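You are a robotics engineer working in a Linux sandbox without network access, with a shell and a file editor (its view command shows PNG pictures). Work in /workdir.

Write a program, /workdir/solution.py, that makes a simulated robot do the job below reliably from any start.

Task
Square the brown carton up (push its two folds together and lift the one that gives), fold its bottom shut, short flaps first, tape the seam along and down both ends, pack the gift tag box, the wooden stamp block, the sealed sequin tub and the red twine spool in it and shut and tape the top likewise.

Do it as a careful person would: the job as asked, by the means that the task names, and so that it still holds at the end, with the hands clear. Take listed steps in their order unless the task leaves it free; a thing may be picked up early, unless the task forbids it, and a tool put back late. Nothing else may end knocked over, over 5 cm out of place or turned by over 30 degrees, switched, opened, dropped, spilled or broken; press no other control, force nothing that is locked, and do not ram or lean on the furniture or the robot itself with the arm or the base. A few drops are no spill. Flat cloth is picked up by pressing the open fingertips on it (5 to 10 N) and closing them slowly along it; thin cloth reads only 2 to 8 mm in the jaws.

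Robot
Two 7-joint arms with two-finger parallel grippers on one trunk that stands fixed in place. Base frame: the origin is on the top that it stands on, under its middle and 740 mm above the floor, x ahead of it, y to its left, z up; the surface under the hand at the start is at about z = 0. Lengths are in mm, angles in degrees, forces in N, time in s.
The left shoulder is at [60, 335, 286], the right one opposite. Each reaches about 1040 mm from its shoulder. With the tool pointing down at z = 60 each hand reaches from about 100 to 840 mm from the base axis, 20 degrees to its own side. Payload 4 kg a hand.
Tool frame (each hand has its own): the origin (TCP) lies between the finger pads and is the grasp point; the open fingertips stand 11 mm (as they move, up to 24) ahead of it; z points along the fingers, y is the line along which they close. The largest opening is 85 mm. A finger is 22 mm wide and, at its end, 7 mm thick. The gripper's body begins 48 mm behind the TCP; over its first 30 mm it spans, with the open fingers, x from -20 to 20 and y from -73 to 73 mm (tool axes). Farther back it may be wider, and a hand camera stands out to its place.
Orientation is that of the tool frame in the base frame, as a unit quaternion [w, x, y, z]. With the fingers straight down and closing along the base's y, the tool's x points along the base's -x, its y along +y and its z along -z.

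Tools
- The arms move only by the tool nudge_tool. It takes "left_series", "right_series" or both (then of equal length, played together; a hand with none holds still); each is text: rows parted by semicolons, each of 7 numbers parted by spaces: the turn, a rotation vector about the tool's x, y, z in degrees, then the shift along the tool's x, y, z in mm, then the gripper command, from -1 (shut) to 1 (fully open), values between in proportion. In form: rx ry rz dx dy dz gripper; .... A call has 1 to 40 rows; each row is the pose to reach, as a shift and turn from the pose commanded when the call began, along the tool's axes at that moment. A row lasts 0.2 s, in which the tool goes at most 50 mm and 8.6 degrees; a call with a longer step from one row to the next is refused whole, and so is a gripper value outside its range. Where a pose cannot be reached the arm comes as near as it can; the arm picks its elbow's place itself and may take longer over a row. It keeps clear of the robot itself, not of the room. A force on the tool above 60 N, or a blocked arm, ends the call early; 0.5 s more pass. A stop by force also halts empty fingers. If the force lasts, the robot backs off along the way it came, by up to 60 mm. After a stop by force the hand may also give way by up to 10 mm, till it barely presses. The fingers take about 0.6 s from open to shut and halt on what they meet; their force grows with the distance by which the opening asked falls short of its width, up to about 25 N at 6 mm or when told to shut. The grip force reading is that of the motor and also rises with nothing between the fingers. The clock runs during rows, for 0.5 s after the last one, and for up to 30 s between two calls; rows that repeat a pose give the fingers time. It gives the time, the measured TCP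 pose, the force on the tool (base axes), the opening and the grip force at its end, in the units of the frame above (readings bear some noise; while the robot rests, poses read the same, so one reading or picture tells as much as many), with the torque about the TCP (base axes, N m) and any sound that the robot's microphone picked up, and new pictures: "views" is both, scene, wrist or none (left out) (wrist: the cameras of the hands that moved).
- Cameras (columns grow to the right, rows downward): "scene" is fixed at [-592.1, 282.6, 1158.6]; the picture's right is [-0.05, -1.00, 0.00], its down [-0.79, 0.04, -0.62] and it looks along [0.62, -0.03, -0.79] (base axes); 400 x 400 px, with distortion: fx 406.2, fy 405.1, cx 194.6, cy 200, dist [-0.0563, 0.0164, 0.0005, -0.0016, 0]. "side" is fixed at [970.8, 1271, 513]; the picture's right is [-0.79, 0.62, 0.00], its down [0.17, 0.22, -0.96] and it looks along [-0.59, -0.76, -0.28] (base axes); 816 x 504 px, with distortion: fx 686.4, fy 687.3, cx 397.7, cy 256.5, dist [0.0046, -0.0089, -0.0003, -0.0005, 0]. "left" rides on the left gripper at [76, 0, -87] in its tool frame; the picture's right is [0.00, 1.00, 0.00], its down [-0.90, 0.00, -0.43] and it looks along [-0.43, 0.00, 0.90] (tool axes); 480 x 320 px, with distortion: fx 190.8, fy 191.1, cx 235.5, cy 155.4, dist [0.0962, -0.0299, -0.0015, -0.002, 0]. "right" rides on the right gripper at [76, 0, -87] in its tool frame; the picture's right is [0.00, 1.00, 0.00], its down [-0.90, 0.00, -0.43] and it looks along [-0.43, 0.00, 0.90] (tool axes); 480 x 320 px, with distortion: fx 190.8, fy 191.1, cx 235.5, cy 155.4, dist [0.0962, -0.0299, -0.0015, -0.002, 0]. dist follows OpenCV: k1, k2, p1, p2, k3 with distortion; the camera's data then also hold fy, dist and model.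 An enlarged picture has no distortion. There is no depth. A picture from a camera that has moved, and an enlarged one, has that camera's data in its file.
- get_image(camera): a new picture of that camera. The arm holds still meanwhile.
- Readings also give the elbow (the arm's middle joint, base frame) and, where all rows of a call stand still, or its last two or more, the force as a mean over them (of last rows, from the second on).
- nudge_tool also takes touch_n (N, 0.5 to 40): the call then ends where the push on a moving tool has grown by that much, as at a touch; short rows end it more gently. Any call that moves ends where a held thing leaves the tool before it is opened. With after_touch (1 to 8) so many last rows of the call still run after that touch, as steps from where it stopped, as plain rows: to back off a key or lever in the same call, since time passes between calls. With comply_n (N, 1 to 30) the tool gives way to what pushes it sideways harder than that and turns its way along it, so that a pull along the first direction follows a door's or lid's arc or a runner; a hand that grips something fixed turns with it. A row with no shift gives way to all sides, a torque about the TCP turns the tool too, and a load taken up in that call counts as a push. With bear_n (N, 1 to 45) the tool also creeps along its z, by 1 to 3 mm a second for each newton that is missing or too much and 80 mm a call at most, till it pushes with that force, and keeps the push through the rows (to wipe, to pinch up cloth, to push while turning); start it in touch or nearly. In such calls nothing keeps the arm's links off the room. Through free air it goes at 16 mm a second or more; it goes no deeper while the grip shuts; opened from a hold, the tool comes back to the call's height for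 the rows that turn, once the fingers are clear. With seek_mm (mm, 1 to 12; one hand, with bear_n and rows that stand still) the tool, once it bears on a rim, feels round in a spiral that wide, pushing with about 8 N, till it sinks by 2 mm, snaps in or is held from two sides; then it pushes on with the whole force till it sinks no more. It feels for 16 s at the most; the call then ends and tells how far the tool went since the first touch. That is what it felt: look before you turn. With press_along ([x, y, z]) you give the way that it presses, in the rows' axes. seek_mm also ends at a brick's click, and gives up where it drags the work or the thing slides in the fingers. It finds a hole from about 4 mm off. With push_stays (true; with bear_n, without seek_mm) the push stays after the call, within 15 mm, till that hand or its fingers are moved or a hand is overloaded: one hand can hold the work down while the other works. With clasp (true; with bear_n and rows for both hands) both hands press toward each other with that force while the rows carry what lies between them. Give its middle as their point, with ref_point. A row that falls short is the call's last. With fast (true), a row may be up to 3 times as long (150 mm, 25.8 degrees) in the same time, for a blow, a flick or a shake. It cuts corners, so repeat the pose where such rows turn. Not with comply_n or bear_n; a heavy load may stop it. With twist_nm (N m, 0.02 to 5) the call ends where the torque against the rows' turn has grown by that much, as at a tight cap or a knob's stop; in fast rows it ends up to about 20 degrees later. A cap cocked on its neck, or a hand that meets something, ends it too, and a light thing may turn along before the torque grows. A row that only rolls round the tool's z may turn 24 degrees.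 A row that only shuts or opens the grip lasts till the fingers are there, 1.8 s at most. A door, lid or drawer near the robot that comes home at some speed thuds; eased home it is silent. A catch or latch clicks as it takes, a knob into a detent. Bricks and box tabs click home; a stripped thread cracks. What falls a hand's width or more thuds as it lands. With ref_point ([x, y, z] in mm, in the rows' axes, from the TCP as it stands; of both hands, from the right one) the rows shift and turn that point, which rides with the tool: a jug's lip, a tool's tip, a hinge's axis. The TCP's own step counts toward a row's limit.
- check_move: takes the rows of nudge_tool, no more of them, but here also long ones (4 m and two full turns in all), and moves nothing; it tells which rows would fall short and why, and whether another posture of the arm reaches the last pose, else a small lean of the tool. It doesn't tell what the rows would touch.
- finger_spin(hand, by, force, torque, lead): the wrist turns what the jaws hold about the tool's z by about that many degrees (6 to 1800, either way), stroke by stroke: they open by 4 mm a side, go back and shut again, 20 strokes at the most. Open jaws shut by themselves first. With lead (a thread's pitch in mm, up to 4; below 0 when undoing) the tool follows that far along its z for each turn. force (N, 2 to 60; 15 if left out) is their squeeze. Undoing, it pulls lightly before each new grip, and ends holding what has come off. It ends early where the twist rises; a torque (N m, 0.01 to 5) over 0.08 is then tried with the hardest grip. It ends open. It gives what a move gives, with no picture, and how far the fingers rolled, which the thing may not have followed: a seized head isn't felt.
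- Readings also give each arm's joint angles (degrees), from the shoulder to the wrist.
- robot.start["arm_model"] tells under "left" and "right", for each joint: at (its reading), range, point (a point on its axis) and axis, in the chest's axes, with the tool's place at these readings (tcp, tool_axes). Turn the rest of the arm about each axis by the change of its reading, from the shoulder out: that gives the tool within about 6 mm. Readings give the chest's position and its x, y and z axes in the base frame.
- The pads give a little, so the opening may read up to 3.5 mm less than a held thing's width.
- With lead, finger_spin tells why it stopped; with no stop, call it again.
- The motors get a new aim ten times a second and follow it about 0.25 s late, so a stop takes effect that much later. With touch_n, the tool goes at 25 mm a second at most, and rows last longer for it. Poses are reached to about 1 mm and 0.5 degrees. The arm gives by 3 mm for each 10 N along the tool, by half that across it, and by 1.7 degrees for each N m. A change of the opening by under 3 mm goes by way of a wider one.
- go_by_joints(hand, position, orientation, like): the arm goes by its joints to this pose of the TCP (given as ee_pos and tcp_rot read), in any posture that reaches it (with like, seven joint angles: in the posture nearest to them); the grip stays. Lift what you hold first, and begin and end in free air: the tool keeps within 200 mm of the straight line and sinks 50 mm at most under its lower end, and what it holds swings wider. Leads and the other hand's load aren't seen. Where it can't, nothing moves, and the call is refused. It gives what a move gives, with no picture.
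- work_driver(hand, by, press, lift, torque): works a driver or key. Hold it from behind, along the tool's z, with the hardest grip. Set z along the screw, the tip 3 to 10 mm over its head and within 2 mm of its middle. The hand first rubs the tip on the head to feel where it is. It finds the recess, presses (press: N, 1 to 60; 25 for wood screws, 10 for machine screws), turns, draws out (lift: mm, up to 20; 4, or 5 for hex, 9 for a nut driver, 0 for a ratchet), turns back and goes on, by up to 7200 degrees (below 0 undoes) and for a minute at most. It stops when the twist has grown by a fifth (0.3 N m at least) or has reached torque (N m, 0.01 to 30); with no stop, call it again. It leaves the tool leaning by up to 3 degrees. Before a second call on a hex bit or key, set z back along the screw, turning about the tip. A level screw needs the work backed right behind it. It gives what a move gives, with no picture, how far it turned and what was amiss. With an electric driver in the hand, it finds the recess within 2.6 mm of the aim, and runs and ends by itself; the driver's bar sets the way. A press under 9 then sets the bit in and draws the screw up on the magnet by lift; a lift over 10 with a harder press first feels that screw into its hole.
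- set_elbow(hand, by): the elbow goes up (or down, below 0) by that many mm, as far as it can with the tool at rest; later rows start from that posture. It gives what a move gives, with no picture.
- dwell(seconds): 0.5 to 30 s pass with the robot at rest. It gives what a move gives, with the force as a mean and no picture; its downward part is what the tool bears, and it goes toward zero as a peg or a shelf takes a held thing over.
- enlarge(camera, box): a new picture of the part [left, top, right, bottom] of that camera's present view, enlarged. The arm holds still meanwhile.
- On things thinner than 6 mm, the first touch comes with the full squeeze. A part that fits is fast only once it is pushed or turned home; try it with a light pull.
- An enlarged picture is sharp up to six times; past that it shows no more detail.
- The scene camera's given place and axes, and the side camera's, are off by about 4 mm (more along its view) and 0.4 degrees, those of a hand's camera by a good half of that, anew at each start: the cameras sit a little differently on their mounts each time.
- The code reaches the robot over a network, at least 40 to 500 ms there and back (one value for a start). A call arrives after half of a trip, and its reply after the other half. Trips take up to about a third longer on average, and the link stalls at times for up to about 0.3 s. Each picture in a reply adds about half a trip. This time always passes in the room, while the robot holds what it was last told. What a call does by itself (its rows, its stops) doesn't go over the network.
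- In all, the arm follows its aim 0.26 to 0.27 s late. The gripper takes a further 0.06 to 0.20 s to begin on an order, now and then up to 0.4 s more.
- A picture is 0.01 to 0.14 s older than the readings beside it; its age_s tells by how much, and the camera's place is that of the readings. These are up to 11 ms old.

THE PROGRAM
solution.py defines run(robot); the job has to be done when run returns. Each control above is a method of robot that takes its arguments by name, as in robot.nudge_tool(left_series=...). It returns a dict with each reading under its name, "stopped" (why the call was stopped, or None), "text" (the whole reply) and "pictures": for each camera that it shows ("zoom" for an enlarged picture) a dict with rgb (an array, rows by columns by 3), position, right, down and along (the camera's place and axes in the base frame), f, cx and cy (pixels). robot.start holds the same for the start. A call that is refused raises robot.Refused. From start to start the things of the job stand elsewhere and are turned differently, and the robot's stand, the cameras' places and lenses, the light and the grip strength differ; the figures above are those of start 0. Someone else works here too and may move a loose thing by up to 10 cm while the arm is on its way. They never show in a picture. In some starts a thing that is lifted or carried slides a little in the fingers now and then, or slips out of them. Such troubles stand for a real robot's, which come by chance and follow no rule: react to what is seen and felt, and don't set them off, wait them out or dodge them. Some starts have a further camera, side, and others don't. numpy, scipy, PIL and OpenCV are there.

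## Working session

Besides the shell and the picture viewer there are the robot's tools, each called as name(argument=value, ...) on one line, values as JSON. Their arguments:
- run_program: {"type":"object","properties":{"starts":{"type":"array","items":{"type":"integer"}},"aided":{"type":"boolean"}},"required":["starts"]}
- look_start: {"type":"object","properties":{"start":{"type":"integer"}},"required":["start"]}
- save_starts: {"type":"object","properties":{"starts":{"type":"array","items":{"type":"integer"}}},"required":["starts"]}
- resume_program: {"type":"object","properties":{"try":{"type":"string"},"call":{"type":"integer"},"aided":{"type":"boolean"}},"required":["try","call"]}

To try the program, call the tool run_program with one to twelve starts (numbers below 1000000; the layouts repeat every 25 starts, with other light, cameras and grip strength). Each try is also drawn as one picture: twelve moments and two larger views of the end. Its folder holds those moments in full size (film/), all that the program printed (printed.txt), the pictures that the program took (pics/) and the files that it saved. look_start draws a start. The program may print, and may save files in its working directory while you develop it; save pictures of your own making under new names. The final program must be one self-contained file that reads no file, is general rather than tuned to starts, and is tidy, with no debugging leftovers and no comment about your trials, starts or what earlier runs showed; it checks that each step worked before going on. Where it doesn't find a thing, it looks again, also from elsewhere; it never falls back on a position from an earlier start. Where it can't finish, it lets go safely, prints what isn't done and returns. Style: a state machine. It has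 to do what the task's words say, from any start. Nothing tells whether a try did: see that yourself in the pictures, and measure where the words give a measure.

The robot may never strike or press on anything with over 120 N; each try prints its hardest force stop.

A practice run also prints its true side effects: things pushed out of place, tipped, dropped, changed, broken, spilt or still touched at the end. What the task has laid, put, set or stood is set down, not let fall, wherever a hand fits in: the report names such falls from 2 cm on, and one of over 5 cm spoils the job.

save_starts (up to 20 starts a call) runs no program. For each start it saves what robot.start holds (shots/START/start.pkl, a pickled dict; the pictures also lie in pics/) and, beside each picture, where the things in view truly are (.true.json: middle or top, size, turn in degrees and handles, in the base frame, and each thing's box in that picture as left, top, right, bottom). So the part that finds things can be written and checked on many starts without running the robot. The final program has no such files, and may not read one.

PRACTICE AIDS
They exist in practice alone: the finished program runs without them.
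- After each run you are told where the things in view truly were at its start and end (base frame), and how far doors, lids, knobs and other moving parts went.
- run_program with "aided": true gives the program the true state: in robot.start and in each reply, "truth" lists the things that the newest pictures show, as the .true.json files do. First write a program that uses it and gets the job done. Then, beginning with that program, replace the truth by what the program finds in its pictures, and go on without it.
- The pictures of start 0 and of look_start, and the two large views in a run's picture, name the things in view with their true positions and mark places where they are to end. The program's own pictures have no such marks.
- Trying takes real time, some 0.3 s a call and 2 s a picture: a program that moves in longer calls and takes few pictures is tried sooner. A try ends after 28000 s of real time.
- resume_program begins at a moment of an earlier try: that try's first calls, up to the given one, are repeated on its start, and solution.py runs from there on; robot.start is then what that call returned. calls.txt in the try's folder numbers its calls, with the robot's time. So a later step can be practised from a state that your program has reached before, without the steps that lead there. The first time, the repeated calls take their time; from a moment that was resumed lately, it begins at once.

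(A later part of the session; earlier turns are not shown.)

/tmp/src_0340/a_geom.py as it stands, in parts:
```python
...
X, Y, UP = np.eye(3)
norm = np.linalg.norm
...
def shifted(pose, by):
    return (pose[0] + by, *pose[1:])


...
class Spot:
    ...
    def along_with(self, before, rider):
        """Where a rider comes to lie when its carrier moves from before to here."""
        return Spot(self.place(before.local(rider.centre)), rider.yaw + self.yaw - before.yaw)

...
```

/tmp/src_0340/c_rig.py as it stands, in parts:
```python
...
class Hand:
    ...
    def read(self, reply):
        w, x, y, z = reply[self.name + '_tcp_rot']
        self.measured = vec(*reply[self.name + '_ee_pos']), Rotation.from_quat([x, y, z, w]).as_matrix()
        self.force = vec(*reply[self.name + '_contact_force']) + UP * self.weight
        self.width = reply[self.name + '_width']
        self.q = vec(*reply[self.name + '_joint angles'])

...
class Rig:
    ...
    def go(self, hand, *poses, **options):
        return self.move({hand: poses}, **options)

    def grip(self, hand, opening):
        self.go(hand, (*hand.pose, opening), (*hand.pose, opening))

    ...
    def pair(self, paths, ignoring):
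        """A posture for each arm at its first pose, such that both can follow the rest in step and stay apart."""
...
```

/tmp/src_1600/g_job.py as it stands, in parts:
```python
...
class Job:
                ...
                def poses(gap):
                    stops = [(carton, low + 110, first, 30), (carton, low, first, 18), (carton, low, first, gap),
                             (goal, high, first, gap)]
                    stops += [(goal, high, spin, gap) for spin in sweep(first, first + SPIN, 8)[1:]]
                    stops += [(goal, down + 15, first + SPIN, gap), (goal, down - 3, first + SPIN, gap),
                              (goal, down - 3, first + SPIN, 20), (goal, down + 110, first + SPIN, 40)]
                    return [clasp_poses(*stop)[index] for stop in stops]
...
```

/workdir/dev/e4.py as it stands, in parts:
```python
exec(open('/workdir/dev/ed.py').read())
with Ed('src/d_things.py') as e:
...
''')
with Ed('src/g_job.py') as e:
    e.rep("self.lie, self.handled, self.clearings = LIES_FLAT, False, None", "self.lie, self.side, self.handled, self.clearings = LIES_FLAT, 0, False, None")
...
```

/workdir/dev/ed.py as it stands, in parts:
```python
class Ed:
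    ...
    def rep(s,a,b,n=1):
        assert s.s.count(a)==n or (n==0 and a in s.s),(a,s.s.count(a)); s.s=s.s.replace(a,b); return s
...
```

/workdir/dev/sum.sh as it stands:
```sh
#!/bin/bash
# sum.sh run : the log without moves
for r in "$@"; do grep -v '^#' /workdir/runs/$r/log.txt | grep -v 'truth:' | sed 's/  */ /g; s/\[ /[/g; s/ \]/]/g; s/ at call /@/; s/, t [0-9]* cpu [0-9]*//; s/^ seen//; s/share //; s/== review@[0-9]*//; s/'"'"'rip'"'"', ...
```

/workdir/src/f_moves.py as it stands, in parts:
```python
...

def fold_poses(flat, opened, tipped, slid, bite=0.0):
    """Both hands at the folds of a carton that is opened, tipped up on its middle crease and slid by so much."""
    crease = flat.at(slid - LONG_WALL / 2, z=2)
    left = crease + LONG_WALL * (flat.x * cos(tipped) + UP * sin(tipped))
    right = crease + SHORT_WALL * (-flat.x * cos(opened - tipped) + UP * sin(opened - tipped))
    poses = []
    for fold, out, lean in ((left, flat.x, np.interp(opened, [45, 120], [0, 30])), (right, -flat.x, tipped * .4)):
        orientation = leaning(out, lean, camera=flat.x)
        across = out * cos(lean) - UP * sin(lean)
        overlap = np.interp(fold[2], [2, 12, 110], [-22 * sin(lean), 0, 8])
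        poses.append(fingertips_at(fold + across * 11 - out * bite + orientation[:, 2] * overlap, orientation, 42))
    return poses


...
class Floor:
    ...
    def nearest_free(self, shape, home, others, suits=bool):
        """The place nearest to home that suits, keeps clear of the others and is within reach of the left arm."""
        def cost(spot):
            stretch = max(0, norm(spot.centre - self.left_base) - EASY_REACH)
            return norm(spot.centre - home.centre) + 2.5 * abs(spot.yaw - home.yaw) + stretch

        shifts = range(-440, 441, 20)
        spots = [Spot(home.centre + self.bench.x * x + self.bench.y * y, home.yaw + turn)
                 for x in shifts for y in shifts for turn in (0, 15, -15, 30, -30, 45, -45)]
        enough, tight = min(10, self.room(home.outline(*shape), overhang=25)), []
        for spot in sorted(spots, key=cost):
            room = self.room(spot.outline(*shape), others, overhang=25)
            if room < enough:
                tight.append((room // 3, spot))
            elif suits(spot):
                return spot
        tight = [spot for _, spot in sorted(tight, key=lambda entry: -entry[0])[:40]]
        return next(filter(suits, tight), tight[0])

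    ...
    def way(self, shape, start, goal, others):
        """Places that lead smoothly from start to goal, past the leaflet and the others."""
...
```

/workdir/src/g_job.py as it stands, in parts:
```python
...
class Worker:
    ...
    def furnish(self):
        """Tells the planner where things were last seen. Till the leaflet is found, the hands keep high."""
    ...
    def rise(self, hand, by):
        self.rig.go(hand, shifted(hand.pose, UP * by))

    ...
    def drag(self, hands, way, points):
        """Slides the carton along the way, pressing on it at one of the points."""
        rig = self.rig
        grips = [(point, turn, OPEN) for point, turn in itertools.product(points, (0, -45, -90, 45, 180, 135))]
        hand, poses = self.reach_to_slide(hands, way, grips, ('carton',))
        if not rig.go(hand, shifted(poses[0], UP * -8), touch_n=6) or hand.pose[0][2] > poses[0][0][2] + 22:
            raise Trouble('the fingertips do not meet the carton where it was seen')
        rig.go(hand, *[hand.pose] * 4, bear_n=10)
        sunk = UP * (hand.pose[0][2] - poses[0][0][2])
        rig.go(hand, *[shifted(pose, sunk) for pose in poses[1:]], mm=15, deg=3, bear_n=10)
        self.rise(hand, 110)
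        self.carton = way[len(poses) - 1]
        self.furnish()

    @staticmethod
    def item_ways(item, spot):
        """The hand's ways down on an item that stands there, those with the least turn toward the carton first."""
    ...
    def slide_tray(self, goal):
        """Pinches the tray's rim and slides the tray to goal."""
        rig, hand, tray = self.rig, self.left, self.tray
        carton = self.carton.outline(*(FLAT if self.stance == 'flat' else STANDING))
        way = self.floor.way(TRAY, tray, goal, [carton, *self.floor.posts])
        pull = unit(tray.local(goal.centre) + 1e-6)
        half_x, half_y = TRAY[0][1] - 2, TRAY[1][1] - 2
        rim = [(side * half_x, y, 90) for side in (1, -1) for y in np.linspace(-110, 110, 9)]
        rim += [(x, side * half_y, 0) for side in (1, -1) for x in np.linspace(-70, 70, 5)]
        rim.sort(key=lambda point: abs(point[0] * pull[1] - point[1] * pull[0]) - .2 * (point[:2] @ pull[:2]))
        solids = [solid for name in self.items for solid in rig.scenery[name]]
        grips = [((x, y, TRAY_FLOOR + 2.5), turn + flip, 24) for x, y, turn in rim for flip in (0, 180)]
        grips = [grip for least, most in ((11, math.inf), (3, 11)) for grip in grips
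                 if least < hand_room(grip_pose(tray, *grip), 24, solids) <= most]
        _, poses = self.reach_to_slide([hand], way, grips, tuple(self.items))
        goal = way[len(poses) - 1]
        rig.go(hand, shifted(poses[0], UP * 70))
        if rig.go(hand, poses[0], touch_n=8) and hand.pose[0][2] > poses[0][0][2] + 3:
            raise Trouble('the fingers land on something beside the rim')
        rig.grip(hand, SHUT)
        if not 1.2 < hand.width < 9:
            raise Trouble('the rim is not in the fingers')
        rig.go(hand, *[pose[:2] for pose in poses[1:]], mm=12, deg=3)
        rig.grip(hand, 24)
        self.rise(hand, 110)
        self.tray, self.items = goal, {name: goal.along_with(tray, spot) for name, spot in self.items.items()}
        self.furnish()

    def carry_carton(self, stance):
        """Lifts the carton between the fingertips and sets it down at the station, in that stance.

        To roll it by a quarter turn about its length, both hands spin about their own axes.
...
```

View /workdir/dev/m.png

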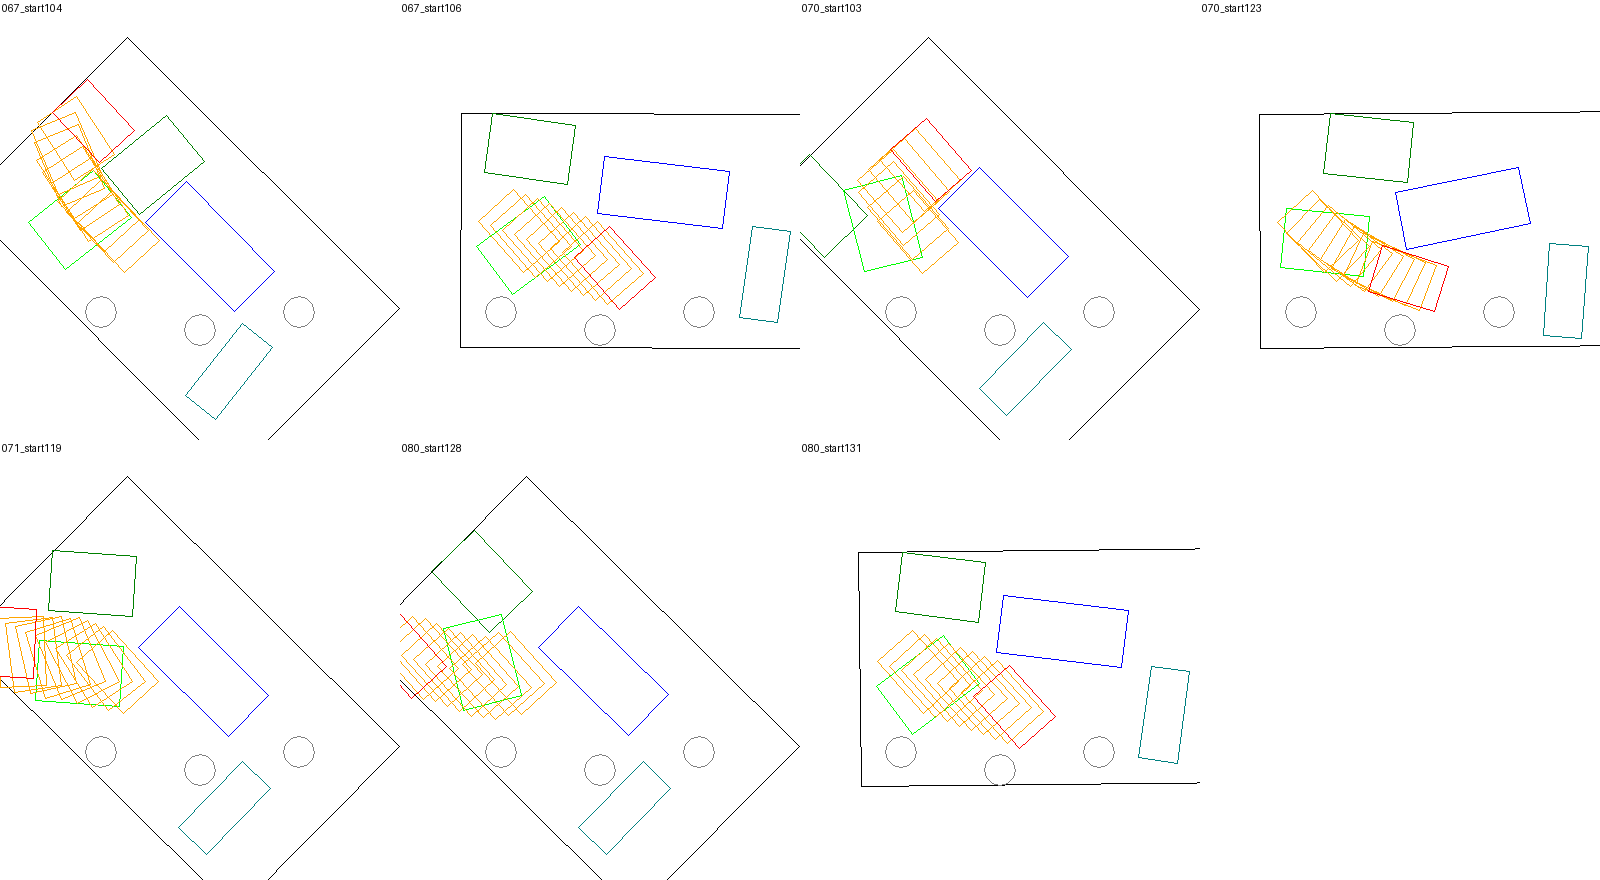

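```bash
cd /workdir && python3 - <<'E'
exec(open('/workdir/dev/ed.py').read())
with Ed('src/f_moves.py') as e:
    e.rep("key=lambda entry: -entry[0])[:40]]", "key=lambda entry: -entry[0])[:120]]")
    e.rep("""def fold_poses(flat""", """def slid_to(way, poses, now):
    \"\"\"The place along the way that a thing has come to, when the hand that slides it by these poses is at that one.\"\"\"
    return min(zip(way, poses), key=lambda pair: norm(pair[1][0] - now[0]))[0]


def fold_poses(flat""")
with Ed('src/g_job.py') as e:
    e.rep("""        rig.go(hand, *[shifted(pose, sunk) for pose in poses[1:]], mm=15, deg=3, bear_n=10)
        self.rise(hand, 110)
        self.carton = way[len(poses) - 1]
        self.furnish()
""","""        try:
            rig.go(hand, *[shifted(pose, sunk) for pose in poses[1:]], mm=15, deg=3, bear_n=10)
        finally:
            self.carton = slid_to(way, poses, hand.pose)
            self.furnish()
        self.rise(hand, 110)
""")
    e.rep("""        goal = way[len(poses) - 1]
        rig.go(hand, shifted(poses[0], UP * 70))
""","""        rig.go(hand, shifted(poses[0], UP * 70))
""")
    e.rep("""        rig.go(hand, *[pose[:2] for pose in poses[1:]], mm=12, deg=3)
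        rig.grip(hand, 24)
        self.rise(hand, 110)
        self.tray, self.items = goal, {name: goal.along_with(tray, spot) for name, spot in self.items.items()}
        self.furnish()
""","""        try:
            rig.go(hand, *[pose[:2] for pose in poses[1:]], mm=12, deg=3)
        finally:
            self.tray = slid_to(way, poses, hand.pose)
            self.items = {name: self.tray.along_with(tray, spot) for name, spot in self.items.items()}
            self.furnish()
        rig.grip(hand, 24)
        self.rise(hand, 110)
""")
E
python3 dev/build.py tries=6; awk 'length>120' src/*.py; cat runs/081_start212/printed.txt runs/081_start216/printed.txt
```

```text
centre_carton: a pose is out of reach
centre_carton: a pose is out of reach
centre_carton: a pose is out of reach
The carton is packed, shut and taped.
tape: the roller does not meet the carton
The carton is packed, shut and taped.
```

run_program(starts=[212,214,216,223,248,255], aided=true)

```text
start 212: the program ran to its end; ended at 1153 s after 463 calls; force stops 0; side effects: none; picture: runs/083_start212/film.png
truly, at the start (base frame, mm): brown carton middle [113.0, 198.0, 2.0], turned -135.0 degrees; gift tag box middle [383.0, 548.0, 20.0], turned -2.0 degrees; brown carton inside top [82.0, 230.0, 79.0], turned -135.0 degrees; wooden stamp block middle [323.0, 382.0, 16.0], turned -9.0 degrees; sealed sequin tub middle [416.0, 379.0, 29.0], turned -5.0 degrees; red twine spool middle [385.0, 462.0, 34.0], turned 175.0 degrees; order tray middle [375.0, 458.0, 5.0], turned -5.0 degrees; carton leaflet middle [325.0, -14.0, 133.0], turned -135.0 degrees
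truly, at the end (base frame, mm): brown carton middle [282.0, 121.0, 52.0], turned -139.0 degrees; gift tag box middle [269.0, 210.0, 23.0], turned 42.0 degrees; brown carton inside top [231.0, 178.0, 8.0], turned -139.0 degrees; wooden stamp block middle [272.0, 212.0, 51.0], turned -48.0 degrees; sealed sequin tub middle [164.0, 119.0, 32.0], turned -15.0 degrees; red twine spool middle [206.0, 157.0, 36.0], turned 162.0 degrees; order tray middle [380.0, 459.0, 5.0], turned -5.0 degrees; carton leaflet middle [325.0, -14.0, 133.0], turned -135.0 degrees; brown carton left top flap middle [285.0, 224.0, 99.0], turned to 90.0 degrees (shut 90.0, open 0.0); brown carton left wall middle [313.0, 250.0, 52.0], turned to 87.5 degrees (shut 90.0, open 0.0); brown carton back top flap middle [201.0, 203.0, 103.0], turned to 90.1 degrees (shut 90.0, open 0.0); brown carton left bottom flap middle [285.0, 224.0, 5.0], turned to 89.7 degrees (shut 90.0, open 0.0); brown carton front top flap middle [257.0, 149.0, 103.0], turned to 90.3 degrees (shut 90.0, open 0.0); brown carton back wall middle [176.0, 232.0, 52.0], turned to 92.5 degrees (shut 90.0, open 0.0); brown carton back bottom flap middle [201.0, 203.0, 2.0], turned to 90.0 degrees (shut 90.0, open 0.0)
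truly, parts that move: brown carton left top flap turns from 90 (shut) to 0 (open) degrees: 0 at the start, 0 to 113.7 on the way, 90 at the end; brown carton left wall turns from 90 (shut) to 0 (open) degrees: 2 at the start, 2 to 135.1 on the way, 87.5 at the end; brown carton front top flap turns from 90 (shut) to 0 (open) degrees: 0 at the start, 0 to 90.3 on the way, 90.3 at the end; brown carton left bottom flap turns from 90 (shut) to 0 (open) degrees: 0 at the start, 0 to 133.1 on the way, 89.7 at the end; brown carton back top flap turns from 90 (shut) to 0 (open) degrees: 0 at the start, -2.6 to 90.3 on the way, 90.1 at the end; brown carton back wall turns from 90 (shut) to 0 (open) degrees: 178 at the start, 45 to 178 on the way, 92.5 at the end; brown carton front bottom flap turns from 90 (shut) to 0 (open) degrees: 0 at the start, 0 to 90.4 on the way, 90 at the end; brown carton back bottom flap turns from 90 (shut) to 0 (open) degrees: 0 at the start, 0 to 90.3 on the way, 90 at the end
== over at call 463, t 1152 finish MB 471 cpu 177

start 214: the program ran to its end; ended at 1146 s after 485 calls; force stops 0; side effects: none; picture: runs/083_start214/film.png
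truly, at the start (base frame, mm): brown carton middle [155.0, 193.0, 2.0], turned -120.0 degrees; gift tag box middle [474.0, 425.0, 20.0], turned -146.0 degrees; brown carton inside top [116.0, 216.0, 79.0], turned -120.0 degrees; wooden stamp block middle [425.0, 594.0, 16.0], turned -153.0 degrees; sealed sequin tub middle [348.0, 542.0, 29.0], turned -149.0 degrees; red twine spool middle [421.0, 493.0, 34.0], turned 31.0 degrees; carton leaflet middle [367.0, -6.0, 133.0], turned -126.0 degrees; order tray middle [427.0, 502.0, 5.0], turned -149.0 degrees; brown carton back top flap middle [156.0, 19.0, 11.0], turned to 0.0 degrees (shut 90.0, open 0.0)
truly, at the end (base frame, mm): brown carton middle [351.0, 191.0, 52.0], turned -139.0 degrees; gift tag box middle [337.0, 283.0, 23.0], turned -139.0 degrees; brown carton inside top [301.0, 249.0, 8.0], turned -139.0 degrees; wooden stamp block middle [342.0, 285.0, 51.0], turned 132.0 degrees; sealed sequin tub middle [235.0, 188.0, 32.0], turned -168.0 degrees; red twine spool middle [278.0, 230.0, 36.0], turned 41.0 degrees; brown carton right top flap middle [242.0, 200.0, 99.0], turned to 90.0 degrees (shut 90.0, open 0.0); brown carton back top flap middle [271.0, 275.0, 103.0], turned to 90.1 degrees (shut 90.0, open 0.0); brown carton front top flap middle [326.0, 220.0, 103.0], turned to 90.3 degrees (shut 90.0, open 0.0); brown carton right wall middle [214.0, 174.0, 52.0], turned to 87.8 degrees (shut 90.0, open 0.0); brown carton back wall middle [246.0, 304.0, 52.0], turned to 92.2 degrees (shut 90.0, open 0.0); brown carton left top flap middle [355.0, 295.0, 99.0], turned to 90.0 degrees (shut 90.0, open 0.0); brown carton right bottom flap middle [242.0, 200.0, 5.0], turned to 89.7 degrees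 (shut 90.0, open 0.0); order tray middle [422.0, 504.0, 5.0], turned -149.0 degrees; brown carton back bottom flap middle [271.0, 275.0, 2.0], turned to 90.0 degrees (shut 90.0, open 0.0); brown carton left wall middle [383.0, 321.0, 52.0], turned to 87.8 degrees (shut 90.0, open 0.0)
truly, parts that move: brown carton back top flap turns from 90 (shut) to 0 (open) degrees: 0 at the start, -2.4 to 90.3 on the way, 90.1 at the end; brown carton left top flap turns from 90 (shut) to 0 (open) degrees: 0 at the start, 0 to 113.3 on the way, 90 at the end; brown carton front top flap turns from 90 (shut) to 0 (open) degrees: 0 at the start, -1.1 to 90.3 on the way, 90.3 at the end; brown carton left wall turns from 90 (shut) to 0 (open) degrees: 2 at the start, 2 to 135.1 on the way, 87.8 at the end; brown carton left bottom flap turns from 90 (shut) to 0 (open) degrees: 0 at the start, 0 to 129.9 on the way, 89.7 at the end; brown carton back wall turns from 90 (shut) to 0 (open) degrees: 178 at the start, 45 to 178 on the way, 92.2 at the end; brown carton front bottom flap turns from 90 (shut) to 0 (open) degrees: 0 at the start, 0 to 90.3 on the way, 90 at the end; brown carton back bottom flap turns from 90 (shut) to 0 (open) degrees: 0 at the start, 0 to 90.3 on the way, 90 at the end
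roll: the hands land on the carton
== over at call 485, t 1146 finish MB 267 cpu 149

start 216: the program ran to its end; ended at 1163 s after 470 calls; force stops 0; side effects: none; picture: runs/083_start216/film.png
truly, at the start (base frame, mm): brown carton middle [101.0, 151.0, 2.0], turned -147.0 degrees; gift tag box middle [472.0, 479.0, 20.0], turned -65.0 degrees; brown carton inside top [76.0, 189.0, 79.0], turned -147.0 degrees; wooden stamp block middle [297.0, 459.0, 16.0], turned -72.0 degrees; sealed sequin tub middle [336.0, 374.0, 29.0], turned -68.0 degrees; red twine spool middle [397.0, 439.0, 34.0], turned 112.0 degrees; order tray middle [388.0, 446.0, 5.0], turned -68.0 degrees; carton leaflet middle [293.0, -38.0, 133.0], turned -122.0 degrees
truly, at the end (base frame, mm): brown carton middle [265.0, 136.0, 52.0], turned -139.0 degrees; gift tag box middle [250.0, 225.0, 23.0], turned 41.0 degrees; brown carton inside top [214.0, 194.0, 8.0], turned -139.0 degrees; wooden stamp block middle [258.0, 229.0, 51.0], turned -139.0 degrees; sealed sequin tub middle [148.0, 133.0, 32.0], turned -51.0 degrees; red twine spool middle [189.0, 170.0, 37.0], turned 131.0 degrees; carton leaflet middle [293.0, -40.0, 133.0], turned -131.0 degrees; order tray middle [385.0, 442.0, 5.0], turned -69.0 degrees; brown carton left top flap middle [269.0, 240.0, 99.0], turned to 90.0 degrees (shut 90.0, open 0.0); brown carton left wall middle [297.0, 266.0, 52.0], turned to 87.7 degrees (shut 90.0, open 0.0); brown carton back top flap middle [185.0, 220.0, 103.0], turned to 90.2 degrees (shut 90.0, open 0.0); brown carton front top flap middle [240.0, 165.0, 103.0], turned to 90.3 degrees (shut 90.0, open 0.0); brown carton left bottom flap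 middle [269.0, 240.0, 5.0], turned to 89.7 degrees (shut 90.0, open 0.0); brown carton back wall middle [160.0, 249.0, 52.0], turned to 92.3 degrees (shut 90.0, open 0.0); brown carton back bottom flap middle [185.0, 220.0, 2.0], turned to 90.0 degrees (shut 90.0, open 0.0); brown carton front bottom flap middle [240.0, 165.0, 2.0], turned to 90.0 degrees (shut 90.0, open 0.0)
truly, parts that move: brown carton left wall turns from 90 (shut) to 0 (open) degrees: 2 at the start, 2 to 135.1 on the way, 87.7 at the end; brown carton left top flap turns from 90 (shut) to 0 (open) degrees: 0 at the start, 0 to 113.4 on the way, 90 at the end; brown carton front top flap turns from 90 (shut) to 0 (open) degrees: 0 at the start, -0.2 to 90.3 on the way, 90.3 at the end; brown carton left bottom flap turns from 90 (shut) to 0 (open) degrees: 0 at the start, 0 to 130.9 on the way, 89.7 at the end; brown carton front bottom flap turns from 90 (shut) to 0 (open) degrees: 0 at the start, 0 to 90.4 on the way, 90 at the end; brown carton back wall turns from 90 (shut) to 0 (open) degrees: 178 at the start, 45 to 178 on the way, 92.3 at the end; brown carton back top flap turns from 90 (shut) to 0 (open) degrees: 0 at the start, -1.6 to 90.3 on the way, 90.2 at the end; brown carton back bottom flap turns from 90 (shut) to 0 (open) degrees: 0 at the start, -0.2 to 90.3 on the way, 90 at the end
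== over at call 470, t 1163 finish MB 565 cpu 209

start 223: the program ran to its end; ended at 1437 s after 566 calls; force stops 0; side effects: none; picture: runs/083_start223/film.png
truly, at the start (base frame, mm): brown carton middle [151.0, -161.0, 2.0], turned -84.0 degrees; gift tag box middle [289.0, 165.0, 20.0], turned 177.0 degrees; brown carton inside top [106.0, -165.0, 79.0], turned -84.0 degrees; wooden stamp block middle [352.0, 329.0, 16.0], turned 170.0 degrees; sealed sequin tub middle [259.0, 334.0, 29.0], turned 174.0 degrees; red twine spool middle [288.0, 251.0, 34.0], turned -6.0 degrees; carton leaflet middle [408.0, -210.0, 133.0], turned -78.0 degrees; order tray middle [299.0, 255.0, 5.0], turned 174.0 degrees; brown carton back top flap middle [254.0, -301.0, 11.0], turned to 0.0 degrees (shut 90.0, open 0.0); brown carton front top flap middle [239.0, -152.0, 2.0], turned to 0.0 degrees (shut 90.0, open 0.0); brown carton left top flap middle [232.0, -118.0, 8.0], turned to 0.0 degrees (shut 90.0, open 0.0); brown carton back wall middle [166.0, -310.0, 11.0], turned to 178.0 degrees (shut 90.0, open 0.0)
truly, at the end (base frame, mm): brown carton middle [245.0, -45.0, 52.0], turned -109.0 degrees; gift tag box middle [187.0, 26.0, 23.0], turned -109.0 degrees; brown carton inside top [172.0, -20.0, 8.0], turned -109.0 degrees; wooden stamp block middle [193.0, 29.0, 51.0], turned -110.0 degrees; sealed sequin tub middle [144.0, -105.0, 32.0], turned -166.0 degrees; red twine spool middle [161.0, -50.0, 36.0], turned 13.0 degrees; brown carton back top flap middle [134.0, -14.0, 103.0], turned to 90.1 degrees (shut 90.0, open 0.0); brown carton front top flap middle [209.0, -32.0, 103.0], turned to 90.3 degrees (shut 90.0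, open 0.0); order tray middle [290.0, 255.0, 5.0], turned 174.0 degrees; brown carton left top flap middle [197.0, 46.0, 99.0], turned to 90.0 degrees (shut 90.0, open 0.0); brown carton right top flap middle [146.0, -92.0, 99.0], turned to 90.0 degrees (shut 90.0, open 0.0); brown carton left wall middle [207.0, 83.0, 52.0], turned to 87.4 degrees (shut 90.0, open 0.0); brown carton back wall middle [98.0, -1.0, 52.0], turned to 92.6 degrees (shut 90.0, open 0.0); brown carton right wall middle [135.0, -129.0, 52.0], turned to 87.4 degrees (shut 90.0, open 0.0); brown carton left bottom flap middle [197.0, 46.0, 5.0], turned to 89.7 degrees (shut 90.0, open 0.0); brown carton back bottom flap middle [134.0, -14.0, 2.0], turned to 90.0 degrees (shut 90.0, open 0.0)
truly, parts that move: brown carton back top flap turns from 90 (shut) to 0 (open) degrees: 0 at the start, -3.5 to 90.3 on the way, 90.1 at the end; brown carton front top flap turns from 90 (shut) to 0 (open) degrees: 0 at the start, -0.9 to 90.3 on the way, 90.3 at the end; brown carton left top flap turns from 90 (shut) to 0 (open) degrees: 0 at the start, 0 to 113.5 on the way, 90 at the end; brown carton back wall turns from 90 (shut) to 0 (open) degrees: 178 at the start, 45 to 178 on the way, 92.6 at the end; brown carton left wall turns from 90 (shut) to 0 (open) degrees: 2 at the start, 2 to 135.1 on the way, 87.4 at the end; brown carton left bottom flap turns from 90 (shut) to 0 (open) degrees: 0 at the start, 0 to 132.1 on the way, 89.7 at the end; brown carton front bottom flap turns from 90 (shut) to 0 (open) degrees: 0 at the start, 0 to 90.4 on the way, 90 at the end; brown carton back bottom flap turns from 90 (shut) to 0 (open) degrees: 0 at the start, -0.6 to 90.3 on the way, 90 at the end
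== over at call 566, t 1437 finish MB 354 cpu 262

start 248: the program ran to its end; ended at 406 s after 133 calls; force stops 0; side effects: order tray was pushed out of place; picture: runs/083_start248/film.png
truly, at the start (base frame, mm): brown carton middle [151.0, -161.0, 2.0], turned -84.0 degrees; gift tag box middle [289.0, 165.0, 20.0], turned 177.0 degrees; brown carton inside top [106.0, -165.0, 79.0], turned -84.0 degrees; wooden stamp block middle [352.0, 329.0, 16.0], turned 170.0 degrees; sealed sequin tub middle [259.0, 334.0, 29.0], turned 174.0 degrees; red twine spool middle [288.0, 251.0, 34.0], turned -6.0 degrees; carton leaflet middle [408.0, -210.0, 133.0], turned -78.0 degrees; order tray middle [299.0, 255.0, 5.0], turned 174.0 degrees; brown carton back top flap middle [254.0, -301.0, 11.0], turned to 0.0 degrees (shut 90.0, open 0.0); brown carton front top flap middle [239.0, -152.0, 2.0], turned to 0.0 degrees (shut 90.0, open 0.0); brown carton left top flap middle [232.0, -118.0, 8.0], turned to 0.0 degrees (shut 90.0, open 0.0); brown carton back wall middle [166.0, -310.0, 11.0], turned to 178.0 degrees (shut 90.0, open 0.0); brown carton left wall middle [147.0, -126.0, 8.0], turned to 2.0 degrees (shut 90.0, open 0.0)
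truly, at the end (base frame, mm): brown carton middle [303.0, 278.0, 2.0], turned -126.0 degrees; gift tag box middle [585.0, 20.0, 20.0], turned 176.0 degrees; brown carton inside top [267.0, 305.0, 79.0], turned -126.0 degrees; wooden stamp block middle [650.0, 185.0, 16.0], turned 169.0 degrees; sealed sequin tub middle [557.0, 190.0, 29.0], turned 173.0 degrees; red twine spool middle [585.0, 106.0, 34.0], turned -7.0 degrees; brown carton left wall middle [323.0, 307.0, 8.0], turned to 2.0 degrees (shut 90.0, open 0.0); brown carton back wall middle [215.0, 157.0, 11.0], turned to 178.0 degrees (shut 90.0, open 0.0); brown carton front top flap middle [375.0, 227.0, 2.0], turned to 0.1 degrees (shut 90.0, open 0.0); brown carton front bottom flap middle [231.0, 330.0, 2.0], turned to 0.1 degrees (shut 90.0, open 0.0); brown carton left bottom flap middle [255.0, 357.0, 8.0], turned to 0.0 degrees (shut 90.0, open 0.0); brown carton left top flap middle [392.0, 257.0, 8.0], turned to 0.3 degrees (shut 90.0, open 0.0); brown carton back top flap middle [287.0, 105.0, 12.0], turned to -1.2 degrees (shut 90.0, open 0.0); brown carton back bottom flap middle [143.0, 209.0, 11.0], turned to 0.0 degrees (shut 90.0, open 0.0); order tray middle [596.0, 111.0, 5.0], turned 173.0 degrees; yellow t-shirt middle [456.0, 760.0, 2.0], its own corners (two of the hem, then the upper outer ends) [[213.0, 910.0, 2.0], [237.0, 578.0, 2.0], [588.0, 517.0, 3.0], [553.0, 1020.0, 3.0]], the middle of its top edge [659.0, 775.0, 2.0], 100% lying open
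truly, parts that move: brown carton back top flap turns from 90 (shut) to 0 (open) degrees: 0 at the start, -1.3 to 0 on the way, -1.2 at the end; brown carton front top flap turns from 90 (shut) to 0 (open) degrees: 0 at the start, 0 to 0.1 on the way, 0.1 at the end; brown carton left top flap turns from 90 (shut) to 0 (open) degrees: 0 at the start, 0 to 0.4 on the way, 0.3 at the end; brown carton back wall turns from 90 (shut) to 0 (open) degrees: 178 at the start, 178 to 178 on the way, 178 at the end; brown carton left wall turns from 90 (shut) to 0 (open) degrees: 2 at the start, 2 to 2 on the way, 2 at the end; brown carton left bottom flap turns from 90 (shut) to 0 (open) degrees: 0 at the start, 0 to 0 on the way, 0 at the end; brown carton front bottom flap turns from 90 (shut) to 0 (open) degrees: 0 at the start, 0 to 0.1 on the way, 0.1 at the end; brown carton back bottom flap turns from 90 (shut) to 0 (open) degrees: 0 at the start, 0 to 0 on the way, 0 at the end
== over at call 133, t 406 give_up MB 279 cpu 67

start 255: the program ran to its end; ended at 1910 s after 680 calls; force stops 0; side effects: none; picture: runs/083_start255/film.png
truly, at the start (base frame, mm): brown carton middle [88.0, 186.0, 2.0], turned -140.0 degrees; gift tag box middle [466.0, 504.0, 20.0], turned -71.0 degrees; brown carton inside top [59.0, 220.0, 79.0], turned -140.0 degrees; wooden stamp block middle [291.0, 501.0, 16.0], turned -78.0 degrees; sealed sequin tub middle [321.0, 413.0, 29.0], turned -74.0 degrees; red twine spool middle [387.0, 471.0, 34.0], turned 106.0 degrees; carton leaflet middle [293.0, -11.0, 133.0], turned -128.0 degrees; order tray middle [380.0, 480.0, 5.0], turned -74.0 degrees
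truly, at the end (base frame, mm): brown carton middle [280.0, 136.0, 52.0], turned -137.0 degrees; gift tag box middle [266.0, 221.0, 23.0], turned -137.0 degrees; brown carton inside top [227.0, 192.0, 8.0], turned -137.0 degrees; wooden stamp block middle [268.0, 229.0, 51.0], turned 133.0 degrees; sealed sequin tub middle [164.0, 134.0, 32.0], turned -46.0 degrees; red twine spool middle [204.0, 170.0, 36.0], turned 132.0 degrees; carton leaflet middle [300.0, -19.0, 133.0], turned -135.0 degrees; order tray middle [379.0, 473.0, 5.0], turned -74.0 degrees; brown carton left top flap middle [280.0, 239.0, 99.0], turned to 90.0 degrees (shut 90.0, open 0.0); brown carton left wall middle [307.0, 266.0, 52.0], turned to 87.7 degrees (shut 90.0, open 0.0); brown carton front top flap middle [254.0, 164.0, 103.0], turned to 90.3 degrees (shut 90.0, open 0.0); brown carton back top flap middle [197.0, 217.0, 103.0], turned to 90.2 degrees (shut 90.0, open 0.0); brown carton right top flap middle [170.0, 141.0, 99.0], turned to 90.0 degrees (shut 90.0, open 0.0); brown carton left bottom flap middle [280.0, 239.0, 5.0], turned to 89.7 degrees (shut 90.0, open 0.0); brown carton back wall middle [171.0, 245.0, 52.0], turned to 92.3 degrees (shut 90.0, open 0.0); brown carton front bottom flap middle [254.0, 164.0, 2.0], turned to 90.0 degrees (shut 90.0, open 0.0)
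truly, parts that move: brown carton left top flap turns from 90 (shut) to 0 (open) degrees: 0 at the start, 0 to 112 on the way, 90 at the end; brown carton left wall turns from 90 (shut) to 0 (open) degrees: 2 at the start, 2 to 135.1 on the way, 87.7 at the end; brown carton front top flap turns from 90 (shut) to 0 (open) degrees: 0 at the start, -0.1 to 90.3 on the way, 90.3 at the end; brown carton left bottom flap turns from 90 (shut) to 0 (open) degrees: 0 at the start, 0 to 133.1 on the way, 89.7 at the end; brown carton back top flap turns from 90 (shut) to 0 (open) degrees: 0 at the start, -1.3 to 90.3 on the way, 90.2 at the end; brown carton back wall turns from 90 (shut) to 0 (open) degrees: 178 at the start, 45 to 178 on the way, 92.3 at the end; brown carton front bottom flap turns from 90 (shut) to 0 (open) degrees: 0 at the start, 0 to 90.4 on the way, 90 at the end; brown carton back bottom flap turns from 90 (shut) to 0 (open) degrees: 0 at the start, 0 to 90.4 on the way, 90 at the end
stow: the load slipped out of the fingers
tape: a pose is out of reach
put_gun_down: the load slipped out of the fingers
== over at call 680, t 1910 finish MB 354 cpu 398
```

```bash
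cd /workdir; W=400 dev/sum.sh 083_start248; W=420 dev/sum.sh 083_start255 | tail -48
```

```text
survey@0  bench [285.8 -370.1] yaw 90.2 0.46 n 46   
seek_gun@13  tape gun [-376.1 419.2] yaw -4.6 0.84 n 99 err [3.4 0.9 0.4]  
clear_tray@19  tray [382.6 29.3] yaw -6.5 0.71 n 61 err [7.1 6. -0.5] 
clear_tray@29  tray [499.3 350.9] yaw -6.6 0.94 n 114 err [-5.9 5.3 0.4] 
place_flat@31  carton [-4.4 220.3] yaw 96.0 [0.8] 0.80 n 126 err [1.9 -1.9 -0.] 
place_flat@46  carton [390.3 22.4] yaw 59.4 [2.] 0.93 n 134 err [2.3 0.4 0.4] 
place_flat@62  carton [408. 13.8] yaw 55.9 [2.1] 0.87 n 131 err [3.3 1.8 -0.1] 
place_flat@72  carton [408.4 13.7] yaw 55.7 [2.] 0.94 n 142 err [3.1 2.7 -0.3] 
place_flat@83  carton [410.5 14.3] yaw 55.0 [3.2] 0.99 n 159 err [2.3 2.3 0.] 
place_flat@98  carton [411.3 14.7] yaw 54.8 [3.5] 0.97 n 155 err [1.6 2.1 -0.2] 
place_flat@110  carton [413.8 15.9] yaw 54.8 [3.9] 0.95 n 130 err [3.8 0.4 -0.2] 
place_flat@122  carton [413. 18.4] yaw 54.6 [3.7] 0.91 n 134 err [2.1 -1.1 0.6] 
give_up@133 Not done: squaring the carton up; shutting and taping its bottom; packing the gift tag box; packing the wooden stamp block; packing the sealed sequin tub; packing the red twine spool; shutting and taping its top; putting the tape gun and the tray back 
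over@133, t 406 give_up MB 279 cpu 67 

place_flat@48  carton [192.3 -70.2] yaw 39.7 [1.] 0.81 n 116 err [-1.5 0.8 -0.3] 
place_flat@63  carton [489.5 -37.9] yaw 45.5 [1.1] 0.95 n 145 err [0.2 1.1 0.5] 
place_flat@74  carton [572.2 -18.2] yaw 44.1 [1.2] 0.91 n 136 err [-2.7 0.5 0.1] 
square_up@78 
check_square@96  carton [458. -20.1] yaw 44.1 [91.] 0.94 n 128 err [0.5 -0.4 0.1] opened 91.0483070368705 
roll@101 tilt 1.3416461300500078 spin 156 squeeze 9.256781092370844   carton bottom up [418. 26.8] yaw 45.0 [0.5 0.5 -0.3 1.6] 0.89 n 133 err [0.1 -0.8 0.] 
fold_short@117   carton bottom up [418.9 25.9] yaw 44.2 [79.9 80.8 0.3 0.9] 0.80 n 135 err [0.3 -0.5 0.2] 
fold_long@127   carton bottom up [419.1 32.9] yaw 40.4 [74.9 78.6 58.1 59.2] 0.95 n 212 err [-1.7 -0. -0.6] 
take_gun@157  tape gun [-218.6 -196.5] yaw -27.2 0.82 n 123 err [2. -0.8 0.8] 
hold_seam@164  carton bottom up [413.9 35.7] yaw 40.6 [78.8 78.5 52.1 53.8] 0.95 n 158 err [-6.7 -3.2 -0.4] tilt 0 
tape@178  in hand [-21.5 0.2 -22.8] [38.6 -17.6 49.3] planned [-20.8 0. -21.7] [38.4 -17. 47.4] wall -113.40363181046052 -102.89467415987157 top 1.0285714285714391 [rrrr'rip'] far 122.10532584012844 [rrrrrrrrrrr'rip'] [rrrrrrrrrrrrr'snap'] 
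put_gun_down@207  in hand [-22.3 -0.6 -21.8] [39.5 -16.3 47.9] planned [-20.8 0. -21.7] [38.4 -17. 47.4]  tape gun [-219. -194.1] yaw -26.8 0.87 n 129 err [2.4 -0.6 0.2]   carton bottom up [421.3 36.] yaw 40.5 [78. 79. 89.3 89.5] 0.88 n 208 err [-1.2 -1.2 -0.5] 
check_tape@223 taped 1 [np.True_, np.True_] taped -1 [np.True_, np.True_]   carton bottom up [422.1 35.8] yaw 40.5 [75. 76.5 89.7 89.6] 0.87 n 202 err [-0.3 -1. -0.5] 
roll@230 tilt -1.7752279389410566 spin 156 squeeze 8.556570119666436 tilt -0.33762800393790354 spin 159.07706176083116 squeeze 8.030645970874083   carton on its side [421.8 26.5] yaw 43.7 [1.1 1.7 0. 1.5] 0.98 n 162 err [2.4 -0.4 -0.3] 
roll@256 tilt -5.114712580841911 spin 156 squeeze 10.43745939321737 tilt -2.1268579432007613 spin 164.86550180679265 squeeze 8.761251610184463   carton upright [420.7 30.1] yaw 44.9 [0.4 0.6 -0.3 2.5] 0.91 n 137 err [-0.1 -1.7 -0.1] 
pick@278  gift tag box [658.6 229.8] yaw -41.4 1.00 n 64 err [-0. 0.2 -0.4] width 53.0 
stow@291  in hand [-10.7 -0.1 16.6] 0 set True 5.600000000000001 set True 5.399999999999999  carton upright [417.5 33.6] yaw 44.7 [0. -0.2 -0.2 3.8] 0.96 n 131 err [-3.4 -5.2 -0.3] set True 20.299999999999997 set True 20.0  carton upright [418.4 33.3] yaw 44.9 [-0.2 -0.2 0.4 3.4] 0.93 n 124 err [-3.1 -4.2 -0.1] set True 20.0 set True 19.5  carton upright [424. 33.3] yaw 44.4 [-0.6 -0.2 0.2 3.5] 0.94 n 124 err [-3.7 -
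recover@331  leaflet [201.2 224.4] yaw 45.2 0.88 n 254 err [2.5 1.2 0.2]   carton upright [427.3 28.7] yaw 44.8 [0.6 0.6 1.8 1.8] 0.87 n 105 err [-0.5 -0.4 0.8] 
seek_item@340  lies (110, 54, 32)  gift tag box [690.4 -25.4] yaw 66.3 0.95 n 38 err [1.9 -1.6 -0.7]  lies (110, 54, 32)  gift tag box [687.9 -25.9] yaw 66.5 0.98 n 54 err [-0.2 -0.2 -0.5]   carton upright [427.5 28.6] yaw 44.7 [0.4 0.4 1.8 1.8] 0.85 n 104 err [-0.3 -0.3 0.7] 
pick@347  gift tag box [688.6 -26.3] yaw 66.6 0.95 n 61 err [0.6 -0.1 -0.4] width 52.8 
stow@355  in hand [-10. -0.3 25.] 6 set True 11.200000000000003 set True 11.0  carton upright [425.7 33.7] yaw 44.1 [-0. -0.2 -0.1 3.8] 0.93 n 129 err [-3.4 -5.4 0.1] set True 10.799999999999997 set True 10.5  carton upright [425.4 31.2] yaw 43.7 [0.1 -0.1 1.5 2.5] 0.94 n 103 err [-3.8 -3. -0.3] set True 10.600000000000001 set True 10.600000000000001  carton upright [428.7 32.5] yaw 43.8 [0.2 0. 0.4 3.2] 0.93 n 117 e
pick@397  wooden stamp block [487.5 186.5] yaw -48.2 1.00 n 42 err [-0.9 0.3 -0.2] width 51.7 
stow@406  in hand [3.5 0.1 13.] 0 set True -0.29999999999999716   carton upright [431.4 27.7] yaw 43.9 [0.4 0.3 2.1 2.1] 0.92 n 101 err [-0.7 0.6 -0.1] 
pick@420  sealed sequin tub [494.3 279.2] yaw -45.4 0.82 n 27 err [-0.8 0.8 -0.4] width 43.6 
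stow@432  in hand [7.1 0.2 11.6] 1 set True -0.20000000000000284   carton upright [431.1 28.8] yaw 43.9 [0.3 0.8 1.9 2.] 0.90 n 111 err [-0.8 -0.5 -0.1] 
pick@442  red twine spool [574.6 241.9] yaw -44.0 0.69 n 43 err [-0.7 -1.1 0.] width 44.9 
stow@451  in hand [0.7 0.3 15.] 0 set True 0.29999999999999716   carton upright [431.1 28.9] yaw 44.0 [0.3 0.7 1.9 2.] 0.92 n 113 err [-0.9 -0.6 -0.] 
fold_short@459   carton upright [432.3 29.] yaw 44.0 [80.9 80.7 1.7 2.1] 0.87 n 149 err [0.4 -0.6 0.] 
fold_long@472   carton upright [434.4 36.4] yaw 40.8 [79.2 77.9 54. 58.5] 0.94 n 201 err [-0.8 -0.3 0.8] 
take_gun@503  tape gun [-218.7 -193.7] yaw -26.9 0.86 n 128 err [2.9 -0.4 0.1] 
hold_seam@513  carton upright [431.7 38.7] yaw 40.1 [78.2 77.7 52.1 53.2] 1.00 n 159 err [-3.3 -2.8 0.1] tilt 0 
tape@524  in hand [-22. -0.4 -22.1] [37.3 -17.2 49.7] planned [-20.8 0. -21.7] [38.4 -17. 47.4] tape: a pose is out of reach 
recover@527  
put_gun_down@531  in hand [-22.5 0. -22.2] [37.8 -17.3 49.5] planned [-20.8 0. -21.7] [38.4 -17. 47.4] put_gun_down: the load slipped out of the fingers 
recover@535  leaflet [201. 224.5] yaw 45.2 0.88 n 252 err [2.3 1.1 0.2]   carton upright [432.4 24.9] yaw 42.0 [79.2 77.9 59.4 52.1] 0.86 n 184 err [-1.5 -0.2 0.] 
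seek_gun@547  tape gun [-226.1 -183.1] yaw -32.4 0.88 n 129 err [4.1 -1.4 0.6]   carton upright [433.1 24.5] yaw 42.2 [79.5 78. 58.2 52.7] 0.88 n 184 err [-0.8 0.2 0.2] 
take_gun@554  tape gun [-225.9 -184.8] yaw -32.5 0.87 n 129 err [2.5 -0.8 0.5] 
hold_seam@572  carton upright [427.6 26.6] yaw 42.6 [78.9 78. 53.3 51.6] 0.98 n 128 err [-6.2 -2.1 0.6] tilt 0 
tape@596  in hand [-22.1 0.1 -22.7] [39. -18.1 48.] planned [-20.8 0. -21.7] [38.4 -17. 47.4] wall -114.52549232740715 -105.42107627923797 top 2.4857142857142804 [rrrr'rip'] far 116.47146118403845 [rrrrrrrrrrr'rip'] [rrrrrrrrrrrrr'snap'] 
put_gun_down@626  in hand [-22.4 -0.2 -22.6] [40. -17.4 47.4] planned [-20.8 0. -21.7] [38.4 -17. 47.4]  tape gun [-219.3 -195.5] yaw -27.2 0.85 n 126    carton upright [434.4 24.7] yaw 42.8 [79.2 77.6 89.8 89.6] 0.87 n 183 err [-0.8 0. 0.8] 
check_tape@645 taped 1 [np.True_, np.True_] taped -1 [np.True_, np.True_]  
make_way@651  carton upright [435.2 25.7] yaw 42.7 [73.9 77.6 89.4 90.] 0.85 n 197 err [0. -0.9 0.7] 
make_way@664  carton upright [293.9 25.9] yaw 43.0 [74.6 77.8 89.4 90.] 0.87 n 200 err [0.1 -1.1 -0.] 
return_tray@666  tray [565.1 236.4] yaw -44.4 0.82 n 97 err [4.4 -3.5 -0.4] 
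return_tray@676  tray [598. -63.4] yaw -74.2 0.83 n 100 err [4.8 -2.4 -0.2] 
finish@678 The carton is packed, shut and taped. 
over@680, t 1910 finish MB 354 cpu 398 
```

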